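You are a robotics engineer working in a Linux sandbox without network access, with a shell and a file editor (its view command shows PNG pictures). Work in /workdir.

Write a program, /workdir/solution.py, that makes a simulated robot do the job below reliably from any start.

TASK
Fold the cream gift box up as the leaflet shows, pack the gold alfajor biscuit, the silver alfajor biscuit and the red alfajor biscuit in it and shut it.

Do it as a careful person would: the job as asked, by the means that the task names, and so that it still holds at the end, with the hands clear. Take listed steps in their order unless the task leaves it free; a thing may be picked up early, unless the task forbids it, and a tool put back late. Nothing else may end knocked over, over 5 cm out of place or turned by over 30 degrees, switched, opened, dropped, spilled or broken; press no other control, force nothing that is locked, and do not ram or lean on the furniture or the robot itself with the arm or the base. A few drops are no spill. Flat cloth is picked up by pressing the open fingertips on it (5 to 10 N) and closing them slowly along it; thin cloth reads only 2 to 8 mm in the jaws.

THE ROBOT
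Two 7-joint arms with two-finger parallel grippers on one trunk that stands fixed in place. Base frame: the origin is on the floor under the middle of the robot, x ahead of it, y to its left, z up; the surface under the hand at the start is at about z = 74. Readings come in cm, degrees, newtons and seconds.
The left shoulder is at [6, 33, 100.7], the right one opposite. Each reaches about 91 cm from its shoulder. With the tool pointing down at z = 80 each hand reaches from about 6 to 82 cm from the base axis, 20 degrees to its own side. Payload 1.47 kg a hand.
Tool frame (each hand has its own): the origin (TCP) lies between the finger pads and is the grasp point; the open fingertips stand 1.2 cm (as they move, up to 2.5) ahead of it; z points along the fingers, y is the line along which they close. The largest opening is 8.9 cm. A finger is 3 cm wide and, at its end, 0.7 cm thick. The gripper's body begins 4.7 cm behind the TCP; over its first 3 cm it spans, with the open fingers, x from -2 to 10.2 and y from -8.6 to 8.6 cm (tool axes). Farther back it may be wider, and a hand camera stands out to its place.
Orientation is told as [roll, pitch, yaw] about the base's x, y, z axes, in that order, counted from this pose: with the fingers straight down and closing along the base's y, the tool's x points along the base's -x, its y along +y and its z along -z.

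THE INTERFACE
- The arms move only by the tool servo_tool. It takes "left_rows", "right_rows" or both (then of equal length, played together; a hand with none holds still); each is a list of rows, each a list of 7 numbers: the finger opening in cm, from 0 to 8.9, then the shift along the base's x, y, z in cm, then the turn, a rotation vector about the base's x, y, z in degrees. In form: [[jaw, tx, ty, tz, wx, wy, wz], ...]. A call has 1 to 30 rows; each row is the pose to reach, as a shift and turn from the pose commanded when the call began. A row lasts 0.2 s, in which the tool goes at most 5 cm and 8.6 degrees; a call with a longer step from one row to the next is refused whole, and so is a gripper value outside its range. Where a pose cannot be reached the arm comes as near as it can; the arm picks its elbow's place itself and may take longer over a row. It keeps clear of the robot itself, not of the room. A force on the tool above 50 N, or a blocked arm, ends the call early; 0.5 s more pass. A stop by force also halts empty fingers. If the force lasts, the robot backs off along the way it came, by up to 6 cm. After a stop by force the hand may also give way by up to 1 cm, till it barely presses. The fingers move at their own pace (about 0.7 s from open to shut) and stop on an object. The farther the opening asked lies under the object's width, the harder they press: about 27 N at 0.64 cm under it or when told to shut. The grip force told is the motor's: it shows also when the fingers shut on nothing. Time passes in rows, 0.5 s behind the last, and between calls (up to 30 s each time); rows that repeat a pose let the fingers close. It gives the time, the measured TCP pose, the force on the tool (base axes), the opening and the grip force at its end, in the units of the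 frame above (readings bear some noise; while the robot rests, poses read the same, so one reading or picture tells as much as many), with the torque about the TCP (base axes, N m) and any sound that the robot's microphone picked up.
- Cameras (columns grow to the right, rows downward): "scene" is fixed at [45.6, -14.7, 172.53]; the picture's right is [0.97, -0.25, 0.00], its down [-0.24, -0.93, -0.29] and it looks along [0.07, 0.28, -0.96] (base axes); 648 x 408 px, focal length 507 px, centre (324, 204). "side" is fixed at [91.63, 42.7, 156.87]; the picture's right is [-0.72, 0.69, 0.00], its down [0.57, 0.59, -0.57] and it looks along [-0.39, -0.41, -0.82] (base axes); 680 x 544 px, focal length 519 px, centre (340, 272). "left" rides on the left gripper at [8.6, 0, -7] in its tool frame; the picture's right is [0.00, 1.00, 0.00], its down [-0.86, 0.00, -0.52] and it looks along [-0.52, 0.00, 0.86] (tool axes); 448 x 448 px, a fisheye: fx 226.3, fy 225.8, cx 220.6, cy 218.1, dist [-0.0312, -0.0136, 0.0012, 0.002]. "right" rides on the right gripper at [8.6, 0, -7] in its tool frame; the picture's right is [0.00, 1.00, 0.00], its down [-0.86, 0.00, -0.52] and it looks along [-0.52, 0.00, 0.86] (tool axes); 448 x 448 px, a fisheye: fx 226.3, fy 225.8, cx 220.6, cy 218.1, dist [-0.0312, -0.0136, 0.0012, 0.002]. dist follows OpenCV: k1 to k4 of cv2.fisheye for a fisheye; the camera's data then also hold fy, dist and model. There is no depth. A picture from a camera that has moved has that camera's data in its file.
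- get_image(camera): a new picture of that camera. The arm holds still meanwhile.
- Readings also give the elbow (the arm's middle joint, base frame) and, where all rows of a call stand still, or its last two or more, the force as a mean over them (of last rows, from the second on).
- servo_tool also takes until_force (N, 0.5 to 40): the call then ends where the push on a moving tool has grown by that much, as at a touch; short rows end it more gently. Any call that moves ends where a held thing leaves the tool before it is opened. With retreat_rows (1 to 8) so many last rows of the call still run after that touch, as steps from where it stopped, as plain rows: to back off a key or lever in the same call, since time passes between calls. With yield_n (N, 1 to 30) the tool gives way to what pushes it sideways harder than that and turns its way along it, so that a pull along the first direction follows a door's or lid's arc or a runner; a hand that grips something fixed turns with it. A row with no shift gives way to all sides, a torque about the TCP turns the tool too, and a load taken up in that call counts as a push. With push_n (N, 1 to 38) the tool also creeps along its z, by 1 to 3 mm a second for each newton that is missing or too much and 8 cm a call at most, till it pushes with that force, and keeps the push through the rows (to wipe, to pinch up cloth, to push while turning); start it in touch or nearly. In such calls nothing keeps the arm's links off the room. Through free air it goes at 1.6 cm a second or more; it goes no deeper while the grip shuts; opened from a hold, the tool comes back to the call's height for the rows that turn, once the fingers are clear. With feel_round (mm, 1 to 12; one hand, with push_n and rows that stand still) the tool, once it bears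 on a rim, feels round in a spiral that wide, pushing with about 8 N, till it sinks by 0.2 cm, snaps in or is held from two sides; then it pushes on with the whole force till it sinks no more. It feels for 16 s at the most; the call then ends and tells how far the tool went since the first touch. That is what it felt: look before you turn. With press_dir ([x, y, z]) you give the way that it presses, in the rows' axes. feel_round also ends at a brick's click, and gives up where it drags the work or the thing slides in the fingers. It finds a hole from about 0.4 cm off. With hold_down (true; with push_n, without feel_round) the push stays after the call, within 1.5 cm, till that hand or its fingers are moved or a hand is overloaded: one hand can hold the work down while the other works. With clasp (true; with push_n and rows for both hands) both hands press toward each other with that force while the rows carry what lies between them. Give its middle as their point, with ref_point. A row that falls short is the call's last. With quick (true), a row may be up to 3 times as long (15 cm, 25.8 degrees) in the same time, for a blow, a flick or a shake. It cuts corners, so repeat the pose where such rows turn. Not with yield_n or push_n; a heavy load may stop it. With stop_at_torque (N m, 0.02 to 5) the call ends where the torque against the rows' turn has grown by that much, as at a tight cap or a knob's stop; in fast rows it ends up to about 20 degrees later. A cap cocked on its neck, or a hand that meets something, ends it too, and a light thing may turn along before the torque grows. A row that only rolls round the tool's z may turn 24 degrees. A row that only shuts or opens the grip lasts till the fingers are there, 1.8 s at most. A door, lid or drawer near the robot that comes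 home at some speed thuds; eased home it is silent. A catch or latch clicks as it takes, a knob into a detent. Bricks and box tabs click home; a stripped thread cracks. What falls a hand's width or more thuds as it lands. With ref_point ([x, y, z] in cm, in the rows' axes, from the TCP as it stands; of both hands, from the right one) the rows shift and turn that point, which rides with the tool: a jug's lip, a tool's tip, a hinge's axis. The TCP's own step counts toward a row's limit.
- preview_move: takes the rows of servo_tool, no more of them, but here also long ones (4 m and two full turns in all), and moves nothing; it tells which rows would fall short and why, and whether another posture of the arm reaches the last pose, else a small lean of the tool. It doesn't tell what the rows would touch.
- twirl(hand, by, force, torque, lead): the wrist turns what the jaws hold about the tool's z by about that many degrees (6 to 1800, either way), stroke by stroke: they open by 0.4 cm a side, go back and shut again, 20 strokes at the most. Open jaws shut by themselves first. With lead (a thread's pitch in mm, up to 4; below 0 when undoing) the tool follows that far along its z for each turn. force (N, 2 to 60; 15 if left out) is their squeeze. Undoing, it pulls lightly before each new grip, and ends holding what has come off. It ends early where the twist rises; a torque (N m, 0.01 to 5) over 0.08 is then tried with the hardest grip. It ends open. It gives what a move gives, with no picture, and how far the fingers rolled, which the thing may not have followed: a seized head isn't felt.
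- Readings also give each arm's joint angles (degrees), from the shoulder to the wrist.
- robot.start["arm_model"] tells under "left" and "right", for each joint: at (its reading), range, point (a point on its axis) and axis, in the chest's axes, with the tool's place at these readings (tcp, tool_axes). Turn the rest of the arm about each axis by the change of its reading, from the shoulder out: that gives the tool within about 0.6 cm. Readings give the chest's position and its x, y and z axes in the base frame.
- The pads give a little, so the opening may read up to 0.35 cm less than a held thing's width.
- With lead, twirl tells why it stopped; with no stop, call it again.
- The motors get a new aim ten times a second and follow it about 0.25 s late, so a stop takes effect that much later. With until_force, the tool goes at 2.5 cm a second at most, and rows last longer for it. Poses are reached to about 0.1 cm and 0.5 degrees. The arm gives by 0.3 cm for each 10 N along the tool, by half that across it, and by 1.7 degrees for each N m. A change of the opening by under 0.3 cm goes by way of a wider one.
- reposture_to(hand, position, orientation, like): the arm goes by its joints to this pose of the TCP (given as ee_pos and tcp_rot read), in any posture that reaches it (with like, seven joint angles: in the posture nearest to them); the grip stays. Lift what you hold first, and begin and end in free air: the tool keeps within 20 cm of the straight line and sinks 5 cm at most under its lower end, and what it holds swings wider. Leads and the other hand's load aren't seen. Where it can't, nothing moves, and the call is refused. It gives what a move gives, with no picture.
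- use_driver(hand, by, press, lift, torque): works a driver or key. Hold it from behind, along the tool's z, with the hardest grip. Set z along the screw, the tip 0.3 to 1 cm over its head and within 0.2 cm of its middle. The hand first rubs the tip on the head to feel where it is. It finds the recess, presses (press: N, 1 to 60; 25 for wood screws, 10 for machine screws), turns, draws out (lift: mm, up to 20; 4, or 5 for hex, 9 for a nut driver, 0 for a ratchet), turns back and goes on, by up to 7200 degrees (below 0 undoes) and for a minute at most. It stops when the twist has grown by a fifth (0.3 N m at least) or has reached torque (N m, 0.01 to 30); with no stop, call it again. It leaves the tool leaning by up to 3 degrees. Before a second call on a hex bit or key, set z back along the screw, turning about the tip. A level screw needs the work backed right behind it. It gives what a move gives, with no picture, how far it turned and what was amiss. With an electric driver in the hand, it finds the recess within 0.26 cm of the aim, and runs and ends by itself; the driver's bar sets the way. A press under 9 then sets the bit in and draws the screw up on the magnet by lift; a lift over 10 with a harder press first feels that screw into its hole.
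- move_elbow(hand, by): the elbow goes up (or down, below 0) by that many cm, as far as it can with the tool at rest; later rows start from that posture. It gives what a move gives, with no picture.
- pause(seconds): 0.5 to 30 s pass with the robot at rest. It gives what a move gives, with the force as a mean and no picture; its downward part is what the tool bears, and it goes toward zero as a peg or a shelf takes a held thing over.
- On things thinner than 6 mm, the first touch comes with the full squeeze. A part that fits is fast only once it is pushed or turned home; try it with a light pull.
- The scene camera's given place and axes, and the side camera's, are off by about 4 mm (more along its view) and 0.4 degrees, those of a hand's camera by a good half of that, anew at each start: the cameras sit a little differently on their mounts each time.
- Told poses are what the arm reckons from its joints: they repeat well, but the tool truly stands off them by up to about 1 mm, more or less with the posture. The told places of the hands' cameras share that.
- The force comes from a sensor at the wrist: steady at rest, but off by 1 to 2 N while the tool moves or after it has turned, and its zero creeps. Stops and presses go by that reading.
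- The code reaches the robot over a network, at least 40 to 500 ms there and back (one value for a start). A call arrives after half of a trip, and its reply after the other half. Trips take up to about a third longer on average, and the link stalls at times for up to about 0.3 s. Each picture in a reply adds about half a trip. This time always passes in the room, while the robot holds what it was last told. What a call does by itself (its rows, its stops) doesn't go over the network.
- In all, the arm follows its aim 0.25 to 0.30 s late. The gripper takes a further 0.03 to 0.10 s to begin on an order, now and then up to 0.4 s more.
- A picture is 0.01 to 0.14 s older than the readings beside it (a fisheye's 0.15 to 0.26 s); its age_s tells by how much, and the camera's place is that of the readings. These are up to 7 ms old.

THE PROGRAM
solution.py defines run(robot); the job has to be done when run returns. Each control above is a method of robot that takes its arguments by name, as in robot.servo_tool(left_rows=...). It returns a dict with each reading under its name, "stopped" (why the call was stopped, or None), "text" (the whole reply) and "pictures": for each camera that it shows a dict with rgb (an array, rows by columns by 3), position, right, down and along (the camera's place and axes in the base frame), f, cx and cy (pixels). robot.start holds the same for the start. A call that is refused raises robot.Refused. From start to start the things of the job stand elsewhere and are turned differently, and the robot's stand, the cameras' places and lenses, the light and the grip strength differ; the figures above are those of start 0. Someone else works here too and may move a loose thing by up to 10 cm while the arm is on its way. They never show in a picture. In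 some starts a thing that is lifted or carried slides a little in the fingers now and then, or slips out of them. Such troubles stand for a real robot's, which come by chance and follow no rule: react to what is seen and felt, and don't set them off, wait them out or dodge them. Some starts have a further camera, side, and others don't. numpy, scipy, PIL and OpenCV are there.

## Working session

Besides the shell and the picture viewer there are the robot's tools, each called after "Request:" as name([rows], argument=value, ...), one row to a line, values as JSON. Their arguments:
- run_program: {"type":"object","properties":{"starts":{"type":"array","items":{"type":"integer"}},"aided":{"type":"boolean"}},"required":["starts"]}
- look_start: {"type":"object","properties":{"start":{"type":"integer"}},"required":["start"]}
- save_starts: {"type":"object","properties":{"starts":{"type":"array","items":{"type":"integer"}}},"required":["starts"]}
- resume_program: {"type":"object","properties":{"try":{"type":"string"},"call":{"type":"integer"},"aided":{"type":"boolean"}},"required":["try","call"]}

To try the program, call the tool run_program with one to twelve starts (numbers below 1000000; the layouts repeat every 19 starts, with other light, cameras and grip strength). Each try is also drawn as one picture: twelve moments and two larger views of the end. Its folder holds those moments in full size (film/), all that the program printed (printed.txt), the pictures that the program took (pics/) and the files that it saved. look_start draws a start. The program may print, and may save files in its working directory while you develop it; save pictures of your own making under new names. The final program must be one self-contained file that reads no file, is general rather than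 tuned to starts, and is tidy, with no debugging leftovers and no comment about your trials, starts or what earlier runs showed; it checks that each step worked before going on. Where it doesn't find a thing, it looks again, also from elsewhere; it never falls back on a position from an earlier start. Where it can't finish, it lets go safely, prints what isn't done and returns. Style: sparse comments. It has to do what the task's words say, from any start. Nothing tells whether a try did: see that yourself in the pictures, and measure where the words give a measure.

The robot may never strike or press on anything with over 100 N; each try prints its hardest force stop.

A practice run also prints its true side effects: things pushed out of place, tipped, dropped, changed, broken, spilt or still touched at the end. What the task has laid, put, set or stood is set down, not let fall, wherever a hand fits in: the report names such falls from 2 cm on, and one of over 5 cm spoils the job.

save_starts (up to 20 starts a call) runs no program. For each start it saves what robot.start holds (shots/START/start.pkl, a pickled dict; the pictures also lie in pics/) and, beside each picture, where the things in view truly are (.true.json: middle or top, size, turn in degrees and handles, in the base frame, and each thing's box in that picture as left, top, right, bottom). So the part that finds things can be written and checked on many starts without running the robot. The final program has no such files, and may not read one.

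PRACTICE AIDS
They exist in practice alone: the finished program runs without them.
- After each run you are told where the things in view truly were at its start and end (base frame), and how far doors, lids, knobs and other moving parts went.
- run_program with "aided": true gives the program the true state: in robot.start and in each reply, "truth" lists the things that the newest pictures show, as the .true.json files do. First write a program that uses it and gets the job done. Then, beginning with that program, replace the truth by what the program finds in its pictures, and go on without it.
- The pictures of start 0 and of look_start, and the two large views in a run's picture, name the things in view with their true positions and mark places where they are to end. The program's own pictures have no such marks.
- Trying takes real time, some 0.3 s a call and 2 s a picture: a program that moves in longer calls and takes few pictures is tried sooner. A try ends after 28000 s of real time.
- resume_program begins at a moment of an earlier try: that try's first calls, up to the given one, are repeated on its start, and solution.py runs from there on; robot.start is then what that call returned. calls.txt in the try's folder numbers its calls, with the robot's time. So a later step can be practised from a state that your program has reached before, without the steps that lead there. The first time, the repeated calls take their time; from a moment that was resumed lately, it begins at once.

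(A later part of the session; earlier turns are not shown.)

```bash
cd /workdir && cat src/a_motion.py src/b_box.py
```

```text
"""Folds the gift box as its leaflet shows, packs the three alfajores and shuts it."""
import itertools
import re

import cv2
import numpy as np
from scipy import ndimage, optimize
from scipy.spatial.transform import Rotation

HANDS = ("left", "right")
SIGN = {"left": 1, "right": -1}
OTHER = {"left": "right", "right": "left"}
TABLE = 74.0
CARD = 0.3
BACK = 5.65  # from the middle of the box's base to its front and back creases
SIDE = 10.15
MIDDLE = 4.3
RADIUS = 2.65  # of a biscuit
HOLD = 4.95  # an opening that holds a biscuit without crushing it
COLOURS = ("gold", "silver", "red")
FINGER = 0.7
OPEN = 8.9
STIFFNESS = 14.0  # N for each cm that a hand is sent into an obstacle
UP = np.array([0.0, 0.0, 1.0])
POSTURE = [-88, 38, 110, 117, -35, 80, 35]


class Failed(Exception):
    """An attempt went wrong, and may be made again."""


class GaveUp(Exception):
    """No further attempt is likely to help."""


def vec(*values):
    return np.array(values, float)


def sin(a):
    return np.sin(np.radians(a))


def cos(a):
    return np.cos(np.radians(a))


def wrap(a, period=360.0):
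    return (a + period / 2) % period - period / 2


def heading(a):
    return vec(cos(a), sin(a), 0)


def bearing(v):
    return np.degrees(np.arctan2(v[1], v[0]))


def turn(axis, angle):
    return Rotation.from_rotvec(np.asarray(axis, float) * angle, degrees=True).as_matrix()


def turn_between(a, b):
    return Rotation.from_matrix(b @ a.T).as_rotvec(degrees=True)


def shoulder(hand):
    return vec(6, 33 * SIGN[hand], TABLE)


def finger_length(jaw):
    """How far the fingertips stand ahead of the TCP; they swing on 5.5 cm links."""
    return np.sqrt(5.5 ** 2 - (jaw / 2 - 0.9) ** 2) - 2.95


class Pose:
    def __init__(self, pos, rot, jaw):
        self.pos, self.rot, self.jaw = np.array(pos, float), rot, float(np.clip(jaw, 0, OPEN))

    @classmethod
    def at_tip(cls, tip, rot, jaw):
        return cls(tip + rot @ UP * finger_length(jaw), rot, jaw)

    @property
    def tip(self):
        return self.pos - self.rot @ UP * finger_length(self.jaw)

    def moved(self, by):
        return Pose(self.pos + by, self.rot, self.jaw)

    def with_jaw(self, jaw):
        return Pose(self.pos, self.rot, jaw)

    def at_height(self, height):
        return self.moved(UP * (TABLE + height - self.tip[2]))

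    def above(self, height):
        return self.at_height(max(height, self.tip[2] - TABLE))

    def swung(self, pivot, rot):
        return Pose(pivot + rot @ (self.pos - pivot), rot @ self.rot, self.jaw)

    def drawn_back(self, by):
        return self.moved(self.rot @ UP * by)

    def toward(self, goal, t):
        rot = turn(turn_between(self.rot, goal.rot), t) @ self.rot
        return Pose(self.pos + (goal.pos - self.pos) * t, rot, self.jaw + (goal.jaw - self.jaw) * t)


def parked(hand):
    return Pose(vec(47, 29 * SIGN[hand], 99), turn(UP, 180), 0)


class Arms:
    """Absolute paths for the two hands on top of the robot's relative rows."""

    def __init__(self, robot):
        self.robot = robot
        self.reading = robot.pause(seconds=0.5)
        self.aim = {h: self.pose(h) for h in HANDS}
        self.zero = {h: np.zeros(3) for h in HANDS}
        self.clicks = 0

    def note(self, reply):
        self.reading = reply
        self.clicks += sum(line.count("click") for line in reply["text"].splitlines() if line.startswith("heard"))
        return reply

    def pose(self, hand):
        r = self.reading
        rot = Rotation.from_euler("xyz", r[hand + "_tcp_rot"], degrees=True).as_matrix()
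        return Pose(r[hand + "_ee_pos"], rot, r[hand + "_gripper_width"])

    def force(self, hand):
        return np.array(self.reading[hand + "_wrist_force"]) - self.zero[hand]

    def tare(self, *hands):
        for h in hands:
            self.zero[h] = np.array(self.reading[h + "_wrist_force"])

    def rows(self, hand, poses):
        start = self.aim[hand]
        return [[p.jaw, *(p.pos - start.pos).tolist(), *turn_between(start.rot, p.rot).tolist()] for p in poses]

    def subdivide(self, paths, step):
        dense, last = {h: [] for h in paths}, dict(self.aim)
        for i in range(max(map(len, paths.values()))):
            goal = {h: path[min(i, len(path) - 1)] for h, path in paths.items()}
            need = max(max(np.linalg.norm(g.pos - last[h].pos) / step,
                           np.linalg.norm(turn_between(last[h].rot, g.rot)) / 8.2) for h, g in goal.items())
            n = max(1, int(np.ceil(need - 1e-6)))
            for h, g in goal.items():
                dense[h] += [last[h].toward(g, (j + 1) / n) for j in range(n)]
            last = goal
        return dense

    def move(self, paths, step=4.0, stop_on_loss=False, **options):
        """Plays a pose or a list of poses for each hand; returns why it ended early, if it did."""
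        paths = {h: [p] if isinstance(p, Pose) else list(p) for h, p in paths.items()}
        while all(paths.values()):
            dense = self.subdivide(paths, step)
            rows = {h + "_rows": self.rows(h, d[:30]) for h, d in dense.items()}
            reply = self.note(self.robot.servo_tool(**rows, **options))
            why, done = reply["stopped"], 30
            if why:
                row = re.search(r"stopped in row (\d+)", reply["text"])
                done = int(row.group(1)) if row else 30
            short = [h for h in dense if h + " hand out of reach" in reply["text"]]
            for h, d in dense.items():
                self.aim[h] = d[:done][-1]
            wanted = dict(self.aim)
            for h in HANDS if why else short:
                self.aim[h] = self.pose(h).with_jaw(wanted[h].jaw)
            if short:
                return "out of reach"
            if why and "left the tool" not in reply["text"]:
                return why
            if why and stop_on_loss:
                return "lost"
            paths = {h: d[done:] for h, d in dense.items()}
            if why:  # a stop also lets off a hand that was pressing
                paths = {h: paths.get(h) or [wanted[h]] for h in HANDS}
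        return None

    def go(self, paths, step=4.0):
        why = self.move(paths, step)
        if why:
            raise Failed("a move ended early (%s)" % why)

    def wait(self, seconds):
        self.note(self.robot.pause(seconds=seconds))

    def rest(self):
        """Lets the free hands settle, and takes out any error that early stops have left in their aims."""
        self.wait(0.5)
        for h in HANDS:
            pose, aim = self.pose(h), self.aim[h]
            if np.linalg.norm(pose.pos - aim.pos) > 0.22 or np.linalg.norm(turn_between(pose.rot, aim.rot)) > 1:
                self.aim[h] = pose.with_jaw(aim.jaw)

    def grip(self, hand, jaw):
        self.go({hand: [self.aim[hand].with_jaw(jaw)] * 3})
        return self.pose(hand).jaw

    def settle(self, goals):
        """Makes up for what loaded arms give."""
        for _ in range(2):
            self.go({h: self.aim[h].moved(np.clip(g.pos - self.pose(h).pos, -0.5, 0.5)) for h, g in goals.items()}, 0.5)

    def travel(self, goals, height):
        """Up to a clear height, across, and down to each hand's goal."""
        self.go({h: [self.aim[h].above(height)] * 2 + [g.above(height)] * 2 + [g] for h, g in goals.items()})

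    def take_posture(self):
        """Sets the elbows outward, where every joint has room; they drift as the hands move about."""
        self.move({h: self.aim[h].above(20) for h in HANDS})
        for h in HANDS:
            for x, y, z in ((48, 26, 102), (45, 32, 106), (52, 22, 108)):
                try:
                    self.note(self.robot.reposture_to(hand=h, position=[x, y * SIGN[h], z], orientation=[0, 0, 180],
                                                      like=POSTURE))
                except self.robot.Refused:
                    continue
                self.aim[h] = Pose(vec(x, y * SIGN[h], z), turn(UP, 180), self.aim[h].jaw)
                break
            else:
                raise Failed("the %s arm found no working posture" % h)
        self.rest()

    def press(self, hand, direction, newtons, limit):
        """Advances along direction until the hand pushes that hard; False if it met nothing."""
        start = self.aim[hand].pos
        for _ in range(6):
            force = self.force(hand)
            missing = newtons + force @ direction
            if abs(missing) < max(1.2, 0.15 * newtons):
                return True
            room = limit - (self.aim[hand].pos - start) @ direction
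            if room < 0.01 and missing > 0:
                break
            self.go({hand: self.aim[hand].moved(direction * min(0.8 * missing / STIFFNESS, room))}, 0.5)
        return -self.force(hand) @ direction > 0.6 * newtons

    def bear_down(self, hand, newtons, touch=0.5):
        self.tare(hand)
        # A loaded arm creeps away from its shoulder, so the push is aimed a little toward it.
        inward = (shoulder(hand) - self.aim[hand].pos) * (1, 1, 0)
        down = -UP + 0.2 * inward / np.linalg.norm(inward)
        start = self.aim[hand].at_height(touch)
        self.go({hand: [start, start.moved(down * 0.8 * newtons / STIFFNESS)]}, 0.5)
        if not self.press(hand, -UP, newtons, 1.8):
            raise Failed("found nothing to hold down")

    def let_go(self):
        """Opens the fingers a little and draws both hands up and apart."""
        self.move({h: [self.aim[h].with_jaw(self.pose(h).jaw + 1.5)] * 3 for h in HANDS})
        self.move({h: self.aim[h].drawn_back(6).moved(UP * 2) for h in HANDS}, 1.5)
        self.move({h: [self.aim[h].above(20), parked(h)] for h in HANDS})


def mirrored(half):
    return half + [(x, -y) for x, y in reversed(half)]


def blank():
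    """Each panel of the flat blank: its parent, a point on its crease, its way outward and its outline."""
    panels = {
        "base": (None, (BACK, 0), 180, mirrored([(-BACK, SIDE), (BACK, SIDE)])),
        "front wall": ("base", (-BACK, 0), 180, mirrored([(-9.95, SIDE), (-BACK, SIDE)])),
        "wall top": ("front wall", (-9.95, 0), 180, mirrored([(-10.64, 9.7), (-9.95, 9.7)])),
        "inner wall": ("wall top", (-10.64, 0), 180, mirrored([(-14.8, 9.7), (-10.64, 9.7)])),
        "back wall": ("base", (BACK, 0), 0, mirrored([(BACK, SIDE), (9.95, SIDE)])),
        "lid": ("back wall", (9.95, 0), 0, mirrored([(9.95, 9.7), (20.25, 9.7)])),
        "flap": ("lid", (20.25, 0), 0, mirrored([(20.25, 9.25), (23.7, 8.15)])),
    }
    for side, s in SIGN.items():
        for name, parent, (x, y), outward, outline in (
                ("side", "base", (0, SIDE), 90, [(-5.3, SIDE), (-5.3, 14.5), (5.3, 14.5), (5.3, SIDE)]),
                ("front ear", side + " side", (-5.3, 12), 180,
                 [(-10.9, 10.4), (-10.9, 13.2), (-9.0, 14.3), (-5.3, 14.3), (-5.3, 10.4)]),
                ("back ear", side + " side", (5.3, 12), 0,
                 [(5.3, 10.4), (5.3, 14.3), (8.5, 14.3), (10.35, 13.2), (10.35, 10.4)]),
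                ("wing", "lid", (16.2, 9.7), 90,
                 [(10.5, 9.7), (11.4, 11.5), (12.7, 12.7), (14.3, 13.25), (18.2, 13.25), (19.5, 9.7)])):
            panels[side + " " + name] = (parent, (x, y * s), outward * s, [(u, v * s) for u, v in outline])
    return panels


def dotted(outline):
    corners = np.array(outline, float)
    return np.vstack([np.linspace(a, b, int(np.linalg.norm(b - a) / 0.7) + 1, endpoint=False)
                      for a, b in zip(corners, np.roll(corners, -1, 0))])


PANELS = blank()
RIMS = {name: np.stack([np.insert(dotted(p[3]), 2, z, 1) for z in (0, CARD / 2, CARD)]) for name, p in PANELS.items()}
PLACE = ("x", "y", "angle")


class Box(dict):
    """Where the box lies and how far each crease is folded. Its own x runs from the base to the lid.

    "tipped" is a fold of the back wall that has left the lid on the table and raised the tray instead.
    """

    def __missing__(self, name):
        return 0.0

    def changed(self, names, values):
        return Box({**self, **dict(zip(names, values))})

    def point(self, x, y, z=0.0):
        return vec(self["x"], self["y"], TABLE) + turn(UP, self["angle"]) @ vec(x, y, z)

    @property
    def middle(self):
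        """The middle of the whole blank, about which it is turned."""
        return self.point(MIDDLE, 0)

    def placed(self, middle, angle):
        return self.changed(PLACE, (*(middle - heading(angle) * MIDDLE)[:2], angle))

    def rims(self):
        """Each panel's outline in the robot's frame, at its two faces and between them."""
        frames, rims = {None: (turn(UP, self["angle"]), self.point(0, 0))}, []
        for name, (parent, pivot, outward, _) in PANELS.items():
            rot, shift = frames[parent]
            angle = self[name] + self["tipped"] * (name in ("base", "back wall"))
            if angle:
                fold, pivot = turn(heading(outward - 90), angle), vec(*pivot, CARD / 2)
                rot, shift = rot @ fold, shift + rot @ (pivot - fold @ pivot)
            frames[name] = rot, shift
            rims.append(RIMS[name] @ rot.T + shift)
        return rims

    def local(self, point):
        return ((point - self.point(0, 0)) @ turn(UP, self["angle"]))[..., :2]

    def holds(self, point):
        return (abs(self.local(point)) < (BACK, SIDE)).all(-1)
```

```bash
cd /workdir && cat src/c_vision.py
```

```text
def warmth(rgb):
    return (rgb[..., 0] - rgb[..., 2]) / (rgb[..., 0] + rgb[..., 2] + 10)


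def tone(rgb):
    """0 on the blue table and 1 on the card, in a colour-balanced picture."""
    return (warmth(rgb) + 0.19) / 0.33


def sample(image, pixels):
    pixels = np.float32(pixels)
    return cv2.remap(image, pixels[..., 0], pixels[..., 1], cv2.INTER_LINEAR)


def grid(low, high, cell, height):
    x, y = np.meshgrid(np.arange(low[0], high[0], cell), np.arange(low[1], high[1], cell), indexing="ij")
    return np.stack([x, y, np.full_like(x, TABLE + height)], -1)


def paint(shape, outlines):
    mask = np.zeros(shape, np.uint8)
    for outline in outlines:
        cv2.fillPoly(mask, [np.int32(np.clip(outline, -5000, 5000) * 16)], 1, shift=4)
    return mask


class View:
    """One picture from a hand's camera, with the gripper masked out."""

    def __init__(self, picture, jaw, camera):
        self.lens, self.camera = picture, camera
        self.position = vec(*picture["position"])
        self.axes = np.array([picture[k] for k in ("right", "down", "along")], float)
        rgb = cv2.GaussianBlur(np.float32(picture["rgb"]), (0, 0), 0.8)
        centre = vec(picture["cx"], picture["cy"])
        half = vec((7 * jaw, 14), (18 + 11 * jaw, 14), (48 + 12 * jaw, 80), (160 + 6 * jaw, 118), (250, 250),
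                   (0, 250), (0, 118), (7 * jaw, 118)) * picture["f"] / 226
        hidden = paint(rgb.shape[:2], [centre + half, centre + half * (-1, 1)])
        rows, columns = np.indices(rgb.shape[:2])
        self.valid = np.float32((np.hypot(columns - centre[0], rows - centre[1]) < picture["f"]) & (hidden == 0))
        if camera.gains is None:
            lit = rgb[(self.valid > 0) & (rgb.sum(2) > 120)]
            table = np.median(lit[warmth(lit) < np.percentile(warmth(lit), 10) + 0.07], 0)
            camera.gains = vec(0.67, 0.85, 1.0) / table * table[1] / 0.85
        self.rgb = np.float32(rgb * camera.gains)
        self.tone = tone(self.rgb)
        self.card = np.clip(4 * (self.tone - 0.6), -1, 1) * self.valid

    def project(self, points, error=None):
        error = self.camera.error if error is None else error
        local = (points - self.position) @ (turn(error[3:], 1) @ self.axes).T - error[:3]
        radius = np.hypot(local[..., 0], local[..., 1]) + 1e-9
        angle = np.arctan2(radius, local[..., 2])
        bent = angle * (1 + sum(k * np.minimum(angle, 1.3) ** (2 * i + 2) for i, k in enumerate(self.lens["dist"])))
        return (local[..., :2] * (bent / radius)[..., None] * vec(self.lens["f"], self.lens["fy"])
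                + vec(self.lens["cx"], self.lens["cy"]))

    def outlines(self, rims):
        return np.split(self.project(np.hstack(rims)), np.cumsum([r.shape[1] for r in rims])[:-1], 1)

    def keep_to(self, border):
        """Only what hides the table can be told to be card."""
        self.card *= paint(self.card.shape, [self.project(border)])

    def overlap(self, rims):
        mask = paint(self.card.shape, [layer for outline in self.outlines(rims) for layer in outline[::2]])
        return float(self.card[mask > 0].sum())

    def edges(self, rims, reach):
        """Pairs points on the model's silhouette with the nearest step from card to table in the picture."""
        outlines = self.outlines(rims)
        mask = paint(np.multiply(self.card.shape, 4), [layer * 4 for outline in outlines for layer in outline])
        mask = cv2.morphologyEx(mask, cv2.MORPH_CLOSE, np.ones((7, 7), np.uint8))
        pixels = np.hstack(outlines).reshape(-1, 2)
        normals = np.hstack([np.roll(o, 1, 1) - np.roll(o, -1, 1) for o in outlines]).reshape(-1, 2)[:, ::-1] * (1, -1)
        normals /= np.linalg.norm(normals, axis=1, keepdims=True) + 1e-9
        ahead, behind = sample(mask, 4 * (pixels + vec(0.6, -0.6)[:, None, None] * normals)).astype(int)
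        index = np.flatnonzero(ahead != behind)
        if len(index) == 0:
            return index, pixels[index], normals[index], np.zeros(0), 0
        pixels, normals = pixels[index], (normals * (behind - ahead)[:, None])[index]
        steps = np.arange(-reach - 3, reach + 3.1, 0.25)
        lines = pixels[:, None] + steps[:, None] * normals[:, None]
        tones, valid = np.minimum(sample(self.tone, lines), 1.1), sample(self.valid, lines) > 0.99
        level = ndimage.gaussian_filter1d(sample(self.rgb[..., 0] - 0.95 * self.rgb[..., 2], lines), 2, axis=1)
        step = ((tones[:, :-24] > 0.7) & (tones[:, 24:] < 0.5) & valid[:, :-24] & valid[:, 24:]
                & (level[:, 11:-13] > 0) & (level[:, 13:-11] <= 0))
        nearest = np.argmin(np.where(step, abs(steps[12:-12]), 99), 1)
        found, offsets = step.any(1), steps[12:-12][nearest] - 0.7  # the card's colour bleeds outward
        expected = int((abs(sample(self.card, lines[:, -4:])).min(1) > 0).sum())
        return index[found], (pixels + offsets[:, None] * normals)[found], normals[found], offsets[found], expected


class Camera:
    """What is learnt about a camera: its colour cast and how it sits on its mount (cm and degrees)."""

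    def __init__(self):
        self.gains, self.error = None, np.zeros(6)


def search(box, views, names):
    """Shifts and folds the model, in ever finer steps, until it covers the card best; also gives that score."""
    def score(b):
        rims = b.rims()
        return sum(v.overlap(rims) for v in views) - 0.5 * sum(abs(b[n] - box[n]) for n in names)

    best, top = box, score(box)
    for size in (3, 1.5, 0.7, 0.3):
        for _ in range(8):
            before = top
            for name in names:
                for way in (size, -size):
                    other = best.changed([name], [best[name] + way * {"x": 1, "y": 1, "angle": 3}.get(name, 8)])
                    value = score(other) if name in PLACE or -5 <= other[name] <= 125 else top
                    if value > top:
                        best, top = other, value
            if top == before:
                break
    return best, top


def refine(box, views, names, cameras=()):
    """Fits the model's edges, and the mounts of the given cameras. Also returns the share of edges that agree."""
    first = np.array([box[n] for n in names] + [0.0] * 6 * len(cameras))
    spread = np.array([3.0 if n in PLACE else 10.0 for n in names] + [0.22] * 6 * len(cameras))
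    for reach in (8, 4, 3):
        matches = [v.edges(box.rims(), reach) for v in views]

        def residuals(values):
            points = np.hstack(box.changed(names, values).rims()).reshape(-1, 3)
            errors = dict(zip(cameras, values[len(names):].reshape(-1, 6)))
            gaps = np.hstack([((v.project(points[index], errors.get(v.camera)) - seen) * normals).sum(1)
                              for v, (index, seen, normals, _, _) in zip(views, matches)])
            return np.hstack([0.5 * np.sign(gaps) * np.sqrt(np.log1p(gaps ** 2)), (values - first) / spread])

        values = optimize.least_squares(residuals, np.hstack([[box[n] for n in names], *(c.error for c in cameras)]),
                                        x_scale=spread, max_nfev=12).x
        box = box.changed(names, values)
        for camera, error in zip(cameras, values[len(names):].reshape(-1, 6)):
            camera.error = error
    matches = [v.edges(box.rims(), 3) for v in views]
    return box, sum((abs(m[3]) < 2).sum() for m in matches) / max(150, sum(m[4] for m in matches))


def ring(cell, inner, outer, sector=None):
    n = int(outer / cell) + 1
    x, y = np.mgrid[-n:n + 1, -n:n + 1] * cell
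    kernel = np.clip(np.minimum(outer - np.hypot(x, y), np.hypot(x, y) - inner) / cell + 0.5, 0, 1)
    if sector is not None:
        kernel *= abs(wrap(np.degrees(np.arctan2(y, x)) - sector)) < 35
    return np.float32(kernel / kernel.sum())


def biscuit_score(view, colour, points, cell):
    """How much each point looks like the middle of the biscuit in foil of that colour; 1 at best."""
    def mean(image, *band):
        return cv2.filter2D(np.float32(image), -1, ring(cell, *band))

    def all_round(image, *band):
        sectors = np.sort([mean(image, *band, a) for a in range(0, 360, 45)], 0)
        return (sectors[0] + sectors.mean(0)) / 2

    pixels = view.project(points)
    rgb = sample(view.rgb, pixels)
    r, g, b = np.moveaxis(rgb, -1, 0)
    if colour == "silver":
        foil = np.clip((tone(rgb) - 0.25) / 0.25, 0, 1)
        score = 2 * all_round(foil, 1.9, 2.4) - 1 - mean(foil, -1, 1.5)
    else:
        foil = np.clip((tone(rgb) - 1.35) / 0.4, 0, 1)
        yellow = np.clip(((g - b) / (abs(r - b) + 5) - 0.25) / 0.2, 0, 1)
        score = all_round(foil * (yellow if colour == "gold" else 1 - yellow), 1.7, 2.6) - mean(foil, 2.7, 3.6)
    return score * (mean(sample(view.valid, pixels), -1, 3.0) > 0.98)


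class Table:
    """A map of the table top from above: where it ends, and what stands on it."""

    CELL = 0.5

    def __init__(self, views):
        self.points = grid((15, -70), (115, 70), self.CELL, CARD / 2)
        self.blue = np.zeros(self.points.shape[:2], bool)
        for view in views:
            pixels = view.project(self.points)
            self.blue |= (sample(view.tone, pixels) < 0.35) & (sample(view.valid, pixels) > 0.99)
        labels, count = ndimage.label(ndimage.binary_opening(self.blue, iterations=3))
        sizes = np.bincount(labels.ravel()) * (np.arange(count + 1) > 0)
        if sizes.max() * self.CELL ** 2 < 500:
            raise Failed("the table is not in sight")
        cells = np.argwhere(sizes[labels] > 0.25 * sizes.max())
        hull = cv2.convexHull(np.int32(cells))[:, 0]
        self.top = paint(self.blue.shape, [hull[:, ::-1]]) > 0
        self.border = np.insert(dotted(self.points[hull[:, 0], hull[:, 1], :2]), 2, TABLE, 1)
        self.edge = self.points[..., 0][self.top & (abs(self.points[..., 1]) < 10)].min()
        self.inset = ndimage.distance_transform_edt(self.top) * self.CELL
        self.room = np.full(self.blue.shape, 99.0)

    def cells(self, points):
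        return (np.asarray(points)[..., :2] - self.points[0, 0, :2]) / self.CELL

    def at(self, field, points):
        return ndimage.map_coordinates(field, np.moveaxis(np.atleast_2d(self.cells(points)), -1, 0), order=1,
                                       mode="nearest")

    def distance_to(self, box):
        covered = paint(self.blue.shape, [self.cells(rim[1])[:, ::-1] for rim in box.rims()])
        return ndimage.distance_transform_edt(covered == 0) * self.CELL

    def find_blank(self):
        evidence = np.float32(np.where(self.blue, -1, 1) * self.top)
        best = (-np.inf, None)
        for angle in range(-180, 180, 4):
            shape = paint((121, 121), [rim[1, :, 1::-1] / self.CELL + 60 for rim in Box(angle=angle).rims()])
            template = 3.0 * shape - 2.0 * ndimage.binary_dilation(shape, iterations=3)
            score = cv2.filter2D(evidence, -1, np.float32(template), borderType=cv2.BORDER_CONSTANT)
            if score.max() > best[0]:
                x, y, _ = self.points.reshape(-1, 3)[score.argmax()]
                best = (score.max(), Box(x=x, y=y, angle=angle))
        return best[1]

    def mark_obstacles(self, box, biscuits):
        other = ~self.blue & (self.top | (self.points[..., 0] > self.edge + 10)) & (self.distance_to(box) > 1)
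        for place in biscuits:
            other &= np.linalg.norm((self.points - place)[..., :2], axis=-1) > RADIUS + 1.2
        self.room = ndimage.distance_transform_edt(~ndimage.binary_opening(other, iterations=3)) * self.CELL


def bare_share(card):
    return (card < -0.99).sum() / max(100, (card != 0).sum())


def viewpoint(target, offset, yaw=180):
    """The hand's pose that puts its camera at target + offset, with the target in view above the fingers."""
    rot = turn(UP, yaw)
    axis = np.cross(rot @ vec(sin(13), 0, -cos(13)), -offset / np.linalg.norm(offset))
    size = np.linalg.norm(axis) + 1e-9
    rot = turn(axis / size, np.degrees(np.arcsin(size))) @ rot
    return Pose(target + offset - rot @ vec(-8.6, 0, 7), rot, 0)


class Eyes:
    def __init__(self, arms):
        self.arms, self.cameras = arms, {h: Camera() for h in HANDS}
        self.table, self.box, self.biscuits, self.views = None, None, {}, []

    def view(self, hand):
        picture = self.arms.robot.get_image(camera=hand)["pictures"][hand]
        view = View(picture, self.arms.pose(hand).jaw, self.cameras[hand])
        if self.table:
            view.keep_to(self.table.border)
        return view

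    def pair(self, target, offset, apart=0, twist=0):
        """A view from each hand; the right one mirrors the left one about the target."""
        self.arms.travel({h: viewpoint(target + vec(0, apart * s, 0), vec(*offset) * (1, s, 1), 180 + twist * s)
                          for h, s in SIGN.items()}, 16)
        self.arms.rest()
        return [self.view(h) for h in HANDS]

    def survey(self):
        """Maps the table and finds the flat blank and the biscuits on it."""
        views = []
        for apart, twist in ((24, 0), (34, 45), (16, 80)):
            views += self.pair(vec(52, 0, TABLE), (0, 0, 36), apart, twist)
            views += self.pair(vec(80, 0, TABLE), (-22, 0, 40), apart)
            self.table = Table(views)
            for view in views:
                view.keep_to(self.table.border)
            self.box, agreement = refine(search(self.table.find_blank(), views[-4:], PLACE)[0], views[-4:], PLACE)
            if self.find_biscuits(views) == set(COLOURS) and agreement > 0.5:
                self.table.mark_obstacles(self.box, self.biscuits.values())
                return
        raise GaveUp("the blank and the three biscuits were not all found")

    def look(self, *shapes, offset=(0, 16, 31)):
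        """Finds the box again, in its last shape or near one of the given ones, and measures their creases."""
        names = PLACE + tuple(dict.fromkeys(itertools.chain(*shapes)))
        for shift in ((0, 0, 0), (-8, 4, 5), (2, 6, 2)):
            self.views = self.pair(self.box.middle, np.add(offset, shift))
            box, _ = max((search(Box({**self.box, **shape}), self.views, names) for shape in shapes + ({},)),
                         key=lambda found: found[1])
            box, agreement = refine(box, self.views, names)
            if agreement > 0.6:
                self.box = box
                return box
        raise GaveUp("the box is not in sight, or not in the shape it should have")

    def check_box(self):
        """Fails if the hands, from where they are, see the bare table where the box should be."""
        inset = []
        for rim in self.box.rims():
            inward = rim[1].mean(0) - rim[1]
            inset.append(rim[1] + inward / np.maximum(1, np.linalg.norm(inward, axis=1, keepdims=True) / 1.2))
        card = np.hstack([sample(v.card, v.project(np.vstack(inset)[None])) for v in map(self.view, HANDS)])
        if bare_share(card) > 0.03:
            raise Failed("the box is no longer where it was")

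    def calibrate(self):
        """Learns how the cameras sit from views of the flat blank with the hands turned in several ways."""
        middle = self.box.middle
        views = self.views + self.pair(middle, (-4, 21, 27), twist=100) + self.pair(middle, (4, 13, 25), twist=-35)
        self.box, _ = refine(self.box, views, PLACE, list(self.cameras.values()))

    def find_biscuit(self, colour, views, near=None, least=0.4):
        points = grid((25, -60), (105, 60), 1 / 3, 1.4) if near is None else grid(near - 16, near + 16, 1 / 3, 1.4)
        # The table seen through a notch of the blank looks much like the silver biscuit's blue label.
        doubt = 0.3 * (self.table.at(self.table.distance_to(self.box), points) < 1.8) * ~self.box.holds(points)
        doubt += self.table.at(self.table.inset, points) < 1
        scores = [(biscuit_score(v, colour, points, 1 / 3) - doubt)[10:-10, 10:-10] for v in views]
        seen = [(v, points[10:-10, 10:-10].reshape(-1, 3)[s.argmax()]) for v, s in zip(views, scores)
                if s.max() > max(least, 0.75 * np.max(scores))]
        if not seen:
            return None
        view, place = min(seen, key=lambda pair: np.linalg.norm(pair[0].position - pair[1]))
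        points = grid(place - 6, place + 6, 0.1, 1.8 if colour == "silver" else 1.0)
        score = biscuit_score(view, colour, points, 0.1)[35:-35, 35:-35]
        place = points[35:-35, 35:-35][score > score.max() - 0.06].mean(0)
        self.biscuits[colour] = vec(*place[:2], TABLE)
        return self.biscuits[colour]

    def find_biscuits(self, views):
        return {c for c in COLOURS if self.find_biscuit(c, views, self.biscuits.get(c)) is not None}

    def hunt(self, colour):
        """Looks all over the table for a biscuit that is not where it should be."""
        views = []
        for x, offset, apart, least in ((56, (0, 0, 36), 22, 0.6), (78, (-20, 0, 40), 26, 0.6),
                                        (50, (0, 0, 32), 38, 0.5), (self.box["x"], (0, 14, 30), 0, 0.35)):
            views += self.pair(vec(x, 0, TABLE), offset, apart)
            if self.find_biscuit(colour, views, least=least) is not None:
                return
        raise GaveUp("the %s biscuit was not found" % colour)
```

```bash
cd /workdir && cat src/d_fold.py
```

```text
class Crease:
    """A level fold line: u runs outward from it along the table and z up from the table."""

    def __init__(self, box, x, y, outward):
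        outward += box["angle"]
        self.origin, self.out = box.point(x, y), heading(outward)
        self.along = np.cross(UP, self.out)
        self.yaw = 180 + wrap(outward - 90, 180)
        self.hand = "left" if self.out[1] > 0 else "right"

    def point(self, u, z):
        return self.origin + self.out * u + UP * z

    def pose(self, u, z, lean, jaw=0.0, edge=0.0):
        """The hand leans outward; the point of its tips that lies edge cm outward of their middle is at u, z."""
        tilt = turn(self.along, lean)
        return Pose.at_tip(self.point(u, z) - tilt @ self.out * edge, tilt @ turn(UP, self.yaw), jaw)

    def pad(self, u, z, lean, jaw=3.0):
        return self.pose(u, z, lean, jaw, jaw / 2)

    def span(self, inner, outer):
        """One fingertip at each of two points."""
        return self.pad(*outer, -bearing(outer - inner), np.linalg.norm(outer - inner))

    def pad_at(self, pose):
        across = pose.rot[:, 1] * np.sign(pose.rot[:, 1] @ self.out)
        d = pose.tip + across * pose.jaw / 2 - self.origin
        return vec(d @ self.out, d[2])


def chain(*links, off=CARD / 2):
    """u, z at the end of panels given as (length, fold), and off cm to the outside of the last one."""
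    point, angle = vec(0, CARD / 2), 0
    for length, fold in links:
        angle += fold
        point = point + length * vec(cos(angle), sin(angle))
    return point + off * vec(sin(angle), -cos(angle))


class Folder:
    """The single folds. The crease that is worked on runs away from the robot, with a hand on either side."""

    def __init__(self, arms, eyes):
        self.arms, self.eyes = arms, eyes

    def crease(self, panel):
        _, pivot, outward, _ = PANELS[panel]
        return Crease(self.eyes.box, *pivot, outward)

    def approach(self, goals, height):
        self.arms.take_posture()
        for poses in ({h: goal.above(height) for h, goal in goals.items()}, goals):
            self.arms.travel(poses, height)
            self.arms.rest()
            self.eyes.check_box()

    def hold(self, crease, u, newtons, ready, lean=24):
        holder = OTHER[crease.hand]
        self.approach({holder: crease.pose(u, 1.5, -lean), crease.hand: ready}, 14)
        self.arms.bear_down(holder, newtons, CARD + FINGER * sin(lean))

    def lift_edge(self, crease, length, squeeze, angle, ease_down=False):
        """Lifts a flat panel by friction on its edge and lets it go again; False if it slipped off."""
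        arms, hand = self.arms, crease.hand
        arms.go({hand: crease.pad(length + 1.0, 1.0, 7)})
        arms.tare(hand)
        arms.go({hand: crease.pad(length + 1.0, -0.15, 7)}, 0.4)
        if not arms.press(hand, -UP, 3.5, 0.8):
            raise Failed("found no table beside the card")
        arms.go({hand: arms.aim[hand].moved(-crease.out * (0.9 + squeeze / 11))}, 0.4)
        if not arms.press(hand, -crease.out, squeeze, 1.2):
            raise Failed("found no edge to lift")
        u, z = crease.pad_at(arms.pose(hand))
        crease.origin = crease.point(u - length, 0)
        radius = crease.pad_at(arms.aim[hand])[0]
        arms.go({hand: [crease.pad(radius * cos(a), z + radius * sin(a), 7) for a in np.linspace(0, angle, 8)]}, 0.6)
        arms.wait(2)
        held = arms.force(hand) @ crease.out > 0.3 * squeeze
        if ease_down and held:
            arms.go({hand: crease.pad(radius + 0.1, 0.8, 7)}, 0.3)
        u, z = crease.pad_at(arms.pose(hand))
        arms.go({hand: [crease.pad(u, z, 7), crease.pad(length + 1.0, z + 0.3, 7)]}, 0.6)
        return held

    def pry(self, crease, length, squeeze, angle):
        """Gives a flat panel a set, so that a finger fits under it.

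        A long panel is first lifted a little and eased down, which leaves its edge higher on the finger.
        """
        for newtons in squeeze * vec(1, 1.2, 0.85, 1.1):
            if length > 5:
                self.lift_edge(crease, length, newtons, 11, ease_down=True)
            if self.lift_edge(crease, length, newtons, angle):
                return
        raise Failed("the edge kept slipping off the finger")

    def slip_under(self, crease, length):
        self.arms.go({crease.hand: [crease.pad(length + 1.0, 0.9, 20), crease.pad(length + 0.8, 0.15, 20)]}, 0.8)
        return crease.pad(length - 0.3, 0.15, 20)

    def fold_up(self, panel, length, peak, hold_at, hold_n=20, squeeze=10):
        """Folds a panel up from the table, and past its place, since the card springs back by two fifths."""
        arms, crease = self.arms, self.crease(panel)
        self.hold(crease, hold_at, hold_n, crease.pad(length + 1, 1, 7), 26)
        if self.eyes.box[panel] < 20:
            self.pry(crease, length, squeeze, 39)
        path = [self.slip_under(crease, length)]
        for a in np.arange(10, peak + 1, 10):
            lean, bite = np.interp(a, [70, 140], [20, 28]), np.interp(a, [40, 90], [0.5, 0.9])
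            on_edge = chain((length, a)) - bite * vec(sin(lean), cos(lean)) - vec(0.25, 0)
            path.append(crease.pad(*(on_edge if a < 70 else chain((length - bite, a + 3))), lean))
        arms.go({crease.hand: path}, 0.7)
        arms.wait(8)
        back = [crease.pad(*chain((length - 0.6, a)), 25) for a in np.linspace(peak, peak / 2, 5)]
        arms.go({crease.hand: back + [back[-1].at_height(6.5)]}, 1.5)
        return crease

    def wing(self, side, peak):
        crease = self.crease(side + " wing")
        if self.eyes.box[side + " wing"] < 65:
            crease = self.fold_up(side + " wing", 3.55, 150, -9)
        else:
            self.hold(crease, -9, 20, crease.pose(3, 6, 25))

        def finger(a, gap=0.0):
            return crease.pose(*chain((2.65, a), off=0.15 + gap), 25, 0, FINGER * np.clip((a - 155) / 15, -1, 1))

        self.arms.travel({side: finger(70, 1.2)}, 6)
        self.arms.go({side: [finger(a) for a in np.linspace(75, peak, 10)] + [finger(peak, -0.4)]}, 0.7)
        self.arms.wait(4)
        self.arms.go({side: [finger(a, 0.2) for a in np.linspace(peak, 90, 6)] + [finger(90, 1).at_height(7)]}, 1.2)

    def ears(self, side, ends):
        """Swings the ears at the ends of a raised side into the box."""
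        arms, crease = self.arms, self.crease(side + " side")
        self.hold(crease, -11, 18, crease.pose(3, 7, 0), 26)
        for end in ends:
            away = heading(self.eyes.box["angle"]) * (1 if end == "back" else -1)

            def finger(a, gap=0.0):
                # Pushing low down keeps the side from tipping inward, which would dig the ear's corner in.
                lean, z = np.interp(a, [50, 110], [20, 0]), np.interp(a, [50, 110], [1.0, 1.6])
                ear, normal = away * cos(a) - crease.out * sin(a), away * sin(a) + crease.out * cos(a)
                corner = away * 1.5 * np.clip(a / 30, 0, 1) + crease.out * FINGER * np.clip((90 - a) / 15, -1, 1)
                tip = crease.point(0.2, z) + away * 5.3 + ear * 3.4 + normal * (0.15 + gap) + corner
                return Pose.at_tip(tip, crease.pose(0, 0, lean).rot, 0)

            arms.travel({side: finger(0, 2.5)}, 6)
            arms.go({side: [finger(a) for a in range(0, 151, 15)]}, 1.2)
            arms.wait(3)
            arms.go({side: [finger(a) for a in (125, 100, 80)] + [finger(80).at_height(6)]}, 2)

    def raise_front(self):
        """Raises the front wall and breaks the crease at its top; the other hand goes on holding the base."""
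        arms, crease, length = self.arms, self.crease("front wall"), 9.15
        hand = crease.hand
        self.hold(crease, -8.3, 20, crease.pad(length + 1, 1, 7), 46)
        if self.eyes.box["front wall"] < 16:
            self.pry(crease, length, 6.5, 44)
        path = [self.slip_under(crease, length)]
        for a in range(10, 91, 10):
            lean, bite = np.interp(a, [60, 90], [20, 0]), np.interp(a, [40, 80], [0.5, 2.86])
            path.append(crease.pad(*chain((length, a)) - bite * vec(sin(lean), cos(lean)) - vec(0.25 * (a < 70), 0), lean))
        arms.go({hand: path}, 1)
        arms.go({hand: crease.pad(0.15, 4.7, 0)}, 0.5)
        arms.wait(3)

        def pinch(wall, top):
            return crease.pose(*chain((4.3, wall), (0.24, top), off=0), 90 - wall - top)

        arms.go({hand: [pinch(90, 0)] * 4}, 0.4)
        if not 0.1 < arms.pose(hand).jaw < 0.7:
            raise Failed("the front wall is not between the fingers")
        arms.go({hand: [pinch(*folds) for folds in ((65, 30), (45, 55), (25, 78), (15, 90))]}, 0.4)
        arms.wait(7)
        arms.go({hand: [pinch(30, 75), pinch(50, 50)]}, 0.5)
        arms.grip(hand, 4.8)
        return crease

    def roll_in(self, crease, sprung):
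        """One fingertip rolls the inner wall over the ears while the other finger backs the front wall."""
        def tip(wall, top, inner, gap=0.0):
            gap += max(0, FINGER * sin(145 - wall - top - inner))
            return chain((4.3, wall), (0.69, top), (3.0, inner), off=0.15 + gap)

        def backed(*folds):
            return crease.span(tip(90, *folds), vec(0.15, 1.45))

        def firmly(pose):
            return pose.moved(-UP * 0.6).with_jaw(pose.jaw - 0.3)

        if sprung:  # a roll that has sprung open is stood up first
            path = [crease.pad(u, 2.5, 42, 7.2) for u in (4.5, 0.3)]
            path += [backed(50, 10, 0.7), backed(60, 30), backed(72, 48), backed(80, 62), firmly(backed(82, 76))]
        else:
            path = [crease.pose(*tip(*folds), 35, 4.8, -2.4)
                    for folds in ((35, 45, 0, 1), (52, 52, 0), (68, 60, 3), (80, 72, 5), (87, 86, 8))]
            path += [backed(95, 15), firmly(backed(95, 40)), firmly(backed(93, 65))]
        self.arms.travel({crease.hand: path[0]}, 10)
        for pose in path[1:]:
            self.arms.go({crease.hand: pose}, 0.3)

    def squeeze_wall(self, crease):
        """Rocks the fingers as they close, which walks the inner wall's tabs over the floor to their slots."""
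        arms, hand = self.arms, crease.hand
        arms.go({hand: crease.pose(-0.9, 1.1, -6, 2.1)}, 0.3)
        arms.aim[hand] = arms.aim[hand].with_jaw(0)
        for _ in range(8):
            u = 0.75 - arms.pose(hand).jaw / 2
            arms.go({hand: [crease.pose(u, 1.2, lean) for lean in (-6, -6, -3, 0, 3, 6)]}, 0.3)
            if arms.pose(hand).jaw < 1.22:
                break
        arms.go({hand: [crease.pose(-0.35, 1.0, -3)] * 3}, 0.3)
        arms.wait(4)
        arms.go({hand: [crease.pose(-0.35, 1.0, 0, 0.9), crease.pose(-0.35, 0.6, 0, 0.9)]}, 0.2)
        arms.grip(hand, 4)

    def seat_tabs(self, crease):
        arms, hand = self.arms, crease.hand
        for along in (0, -5.5, 5.5):
            arms.travel({hand: crease.pose(-0.55, 5.6, 0).moved(crease.along * along)}, 7)
            arms.bear_down(hand, 25, 4.6)
            arms.wait(3)
            if arms.clicks >= 2:
                return

    def raise_back(self):
        """Folds the back wall by tipping the stiff tray up; the lid stays on the table for its own folds."""
        arms, crease = self.arms, self.crease("base")
        hand = crease.hand

        def pinch(a, jaw, z=2.3):
            return crease.pose(*chain((10.95, a), off=-z), -a, jaw)

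        def finger(a, gap=0.0):
            return crease.pose(*chain((11.45, a)) - 1.5 * heading(max(a, 60))[:2] + vec(gap, 0), 30, 0, -FINGER)

        self.hold(crease, -2.3, 20, pinch(0, 4, 7), 48)
        arms.go({hand: pinch(0, 4)}, 2)
        if not 0.75 < arms.grip(hand, 0.5) < 1.5:
            raise Failed("the front wall is not between the fingers")
        arms.go({hand: [pinch(a, 0.5) for a in np.linspace(0, 42, 10)]}, 1.2)
        arms.wait(3)
        arms.go({hand: [pinch(a, 0.5) for a in np.linspace(42, 18, 5)] + [pinch(18, 4)] * 2 + [pinch(18, 4, 6)]}, 1.5)
        arms.travel({hand: finger(10, 3)}, 9)
        arms.go({hand: [finger(a) for a in np.linspace(10, 90, 12)]}, 1.2)
        arms.wait(5)
        arms.go({hand: [finger(a) for a in np.linspace(90, 45, 6)] + [finger(45, 3)]}, 1.5)

    def carry(self, middle, angle, tipped):
        """Slides the box by its left side to a new place and turn, and rocks it until the tray is tipped so far."""
        arms, box, hand = self.arms, self.eyes.box, "left"
        hinge, across = box.point(BACK, 0, CARD / 2), heading(box["angle"] + 90)
        tip = hinge + turn(across, box["tipped"]) @ (box.point(box["tipped"] / 40, SIDE, 2.45) - hinge)
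        pinch = Pose.at_tip(tip, turn(across, 0.4 * box["tipped"]) @ turn(UP, 180 + box["angle"]), 0)
        self.approach({hand: pinch.with_jaw(4).drawn_back(5), "right": parked("right")}, 15)
        arms.go({hand: pinch.with_jaw(4)}, 2)
        if not 0.1 < arms.grip(hand, 0) < 0.7:
            raise Failed("the box's side is not between the fingers")
        shift = (middle + heading(angle) * (BACK - MIDDLE) - hinge) * (1, 1, 0)
        by, rock = wrap(angle - box["angle"]), tipped - box["tipped"]
        arms.go({hand: [pinch.swung(hinge, turn(UP, by * t) @ turn(across, rock * t)).moved(shift * t)
                        for t in np.linspace(0, 1, 20)]}, 1.5)
        arms.grip(hand, 2.5)
        arms.go({hand: arms.aim[hand].drawn_back(5)}, 2)
        self.eyes.box = box.placed(middle, angle).changed(("tipped", "back wall"), (tipped, box["back wall"] - rock))

    def shut(self):
        """Tucks the flap in. It is creased no further than needed, for its spring against the wall holds the lid."""
        arms, crease = self.arms, self.crease("back wall")
        rear, front = crease.hand, OTHER[crease.hand]

        def behind(wall, lid, gap=0.0):
            touch = chain((4.3, wall), (np.interp(lid, [10, 50], [8.7, 6]), lid), off=0.15 + gap)
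            return crease.pose(*touch, np.interp(wall, [40, 60], [50, 30]), 0, -FINGER)

        def on_wall(u, z):
            return crease.pose(u, z, -55, 0, -FINGER)

        def on_lid(lid, gap=0.0):
            return chain((4.3, 90), (8, lid), off=0.15 + gap)

        def on_flap(lid, flap):
            return chain((4.3, 90), (10.3, lid), (2.3, flap))

        def tuck(point):
            return crease.pose(*point, -35, 3, -1.5)

        self.approach({front: on_wall(-10.7, 5.4), rear: behind(35, 0).moved(crease.out * 3)}, 17)
        arms.bear_down(front, 14, 5.1)
        arms.go({rear: [behind(wall, 0) for wall in range(35, 91, 5)]}, 1.2)
        arms.go({rear: [behind(90, lid) for lid in range(0, 51, 5)]}, 0.8)
        arms.wait(4)
        arms.go({front: [on_wall(-10.7, 5.4), on_wall(-16, 6), tuck((-17, 12)), tuck(on_flap(50, 25))]}, 1.5)
        arms.tare(front)
        arms.go({front: [tuck(on_flap(*folds)) for folds in ((50, 40), (50, 55), (52, 70))]}, 0.4)
        stop = crease.pose(0.15, 3.8, 25, 0, -FINGER)
        arms.go({rear: [behind(90, 50, 1), stop.moved(crease.out * 2 + UP * 3), stop.moved(crease.out * 1.5), stop]}, 1)
        arms.go({front: tuck(on_flap(57, 85))}, 0.4)
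        for flap in (110, 116, 122):
            path = [crease.span(on_flap(lid, flap), on_lid(lid, 0.15)) for lid in (60, 65, 70, 75)]
            arms.go({front: path[0]}, 0.4)
            arms.settle({front: path[0], rear: stop})
            arms.go({front: [p.moved(arms.aim[front].pos - path[0].pos) for p in path]}, 0.4)
            if arms.force(front)[2] < 7:
                break
        else:
            raise Failed("the flap does not go in")
        arms.go({front: [crease.span(vec(u, 5.4), on_lid(77)) for u in (-11, -12.8)], rear: stop}, 0.2)
        arms.go({front: [crease.span(on_lid(lid) - (5, 1.5), on_lid(lid)) for lid in (84, 91)]}, 0.2)
        arms.wait(7)
        arms.go({front: arms.aim[front].at_height(9), rear: stop.moved(crease.out * 3)}, 0.5)

    def slide_blank(self, middle):
        """Slides the flat blank under a fingertip of each hand, and turns it as far toward square as they can."""
        arms, box, table = self.arms, self.eyes.box, self.eyes.table
        start, needed = box.middle, wrap(-box["angle"])
        spots = [box.point(*p) for p in mirrored([(-12.7, 7), (-8, 12.2), (0, 12.5), (7.6, 12.3), (16.2, 11.4), (21.8, 6)])]
        options = []
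        for by in np.clip(needed, -75, 75) * vec(1, 0.7, 0.4, 0):
            for pair in itertools.permutations(spots, 2):
                way = np.array([pair] + [(pair - start) @ turn(UP, by * t).T + middle for t in (0, 0.5, 1)])
                skew = max(abs(wrap(bearing(left - right) - 90)) for left, right in way)
                stretch = np.linalg.norm(way - [shoulder(h) for h in HANDS], axis=-1).max()
                apart = np.linalg.norm(pair[0] - pair[1])
                if (skew < 56 and stretch < 69 and apart > 22 and table.at(table.inset, way).min() > 2.5
                        and table.at(table.room, way + vec(9, 0, 0)).min() > 3):
                    options.append((abs(by) + apart - 0.3 * skew, by, pair))
        if not options:
            raise Failed("the blank is out of reach")
        _, by, pair = max(options, key=lambda option: option[0])
        self.approach({h: Pose.at_tip(p + UP * 1.5, turn(UP, 180 - by / 2), 0) for h, p in zip(HANDS, pair)}, 8)
        for h in HANDS:
            arms.bear_down(h, 10, CARD)
        arms.go({h: arms.aim[h].moved(middle - start) for h in HANDS}, 0.5)
        for _ in range(3):
            for h in HANDS:
                arms.press(h, -UP, 10, 1)
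            arms.go({h: [arms.aim[h].swung(middle, turn(UP, by * i / 15)) for i in range(1, 6)] for h in HANDS}, 0.5)
        arms.go({h: arms.aim[h].at_height(2) for h in HANDS}, 1)
        self.eyes.box = box.placed(middle, box["angle"] + by)
```

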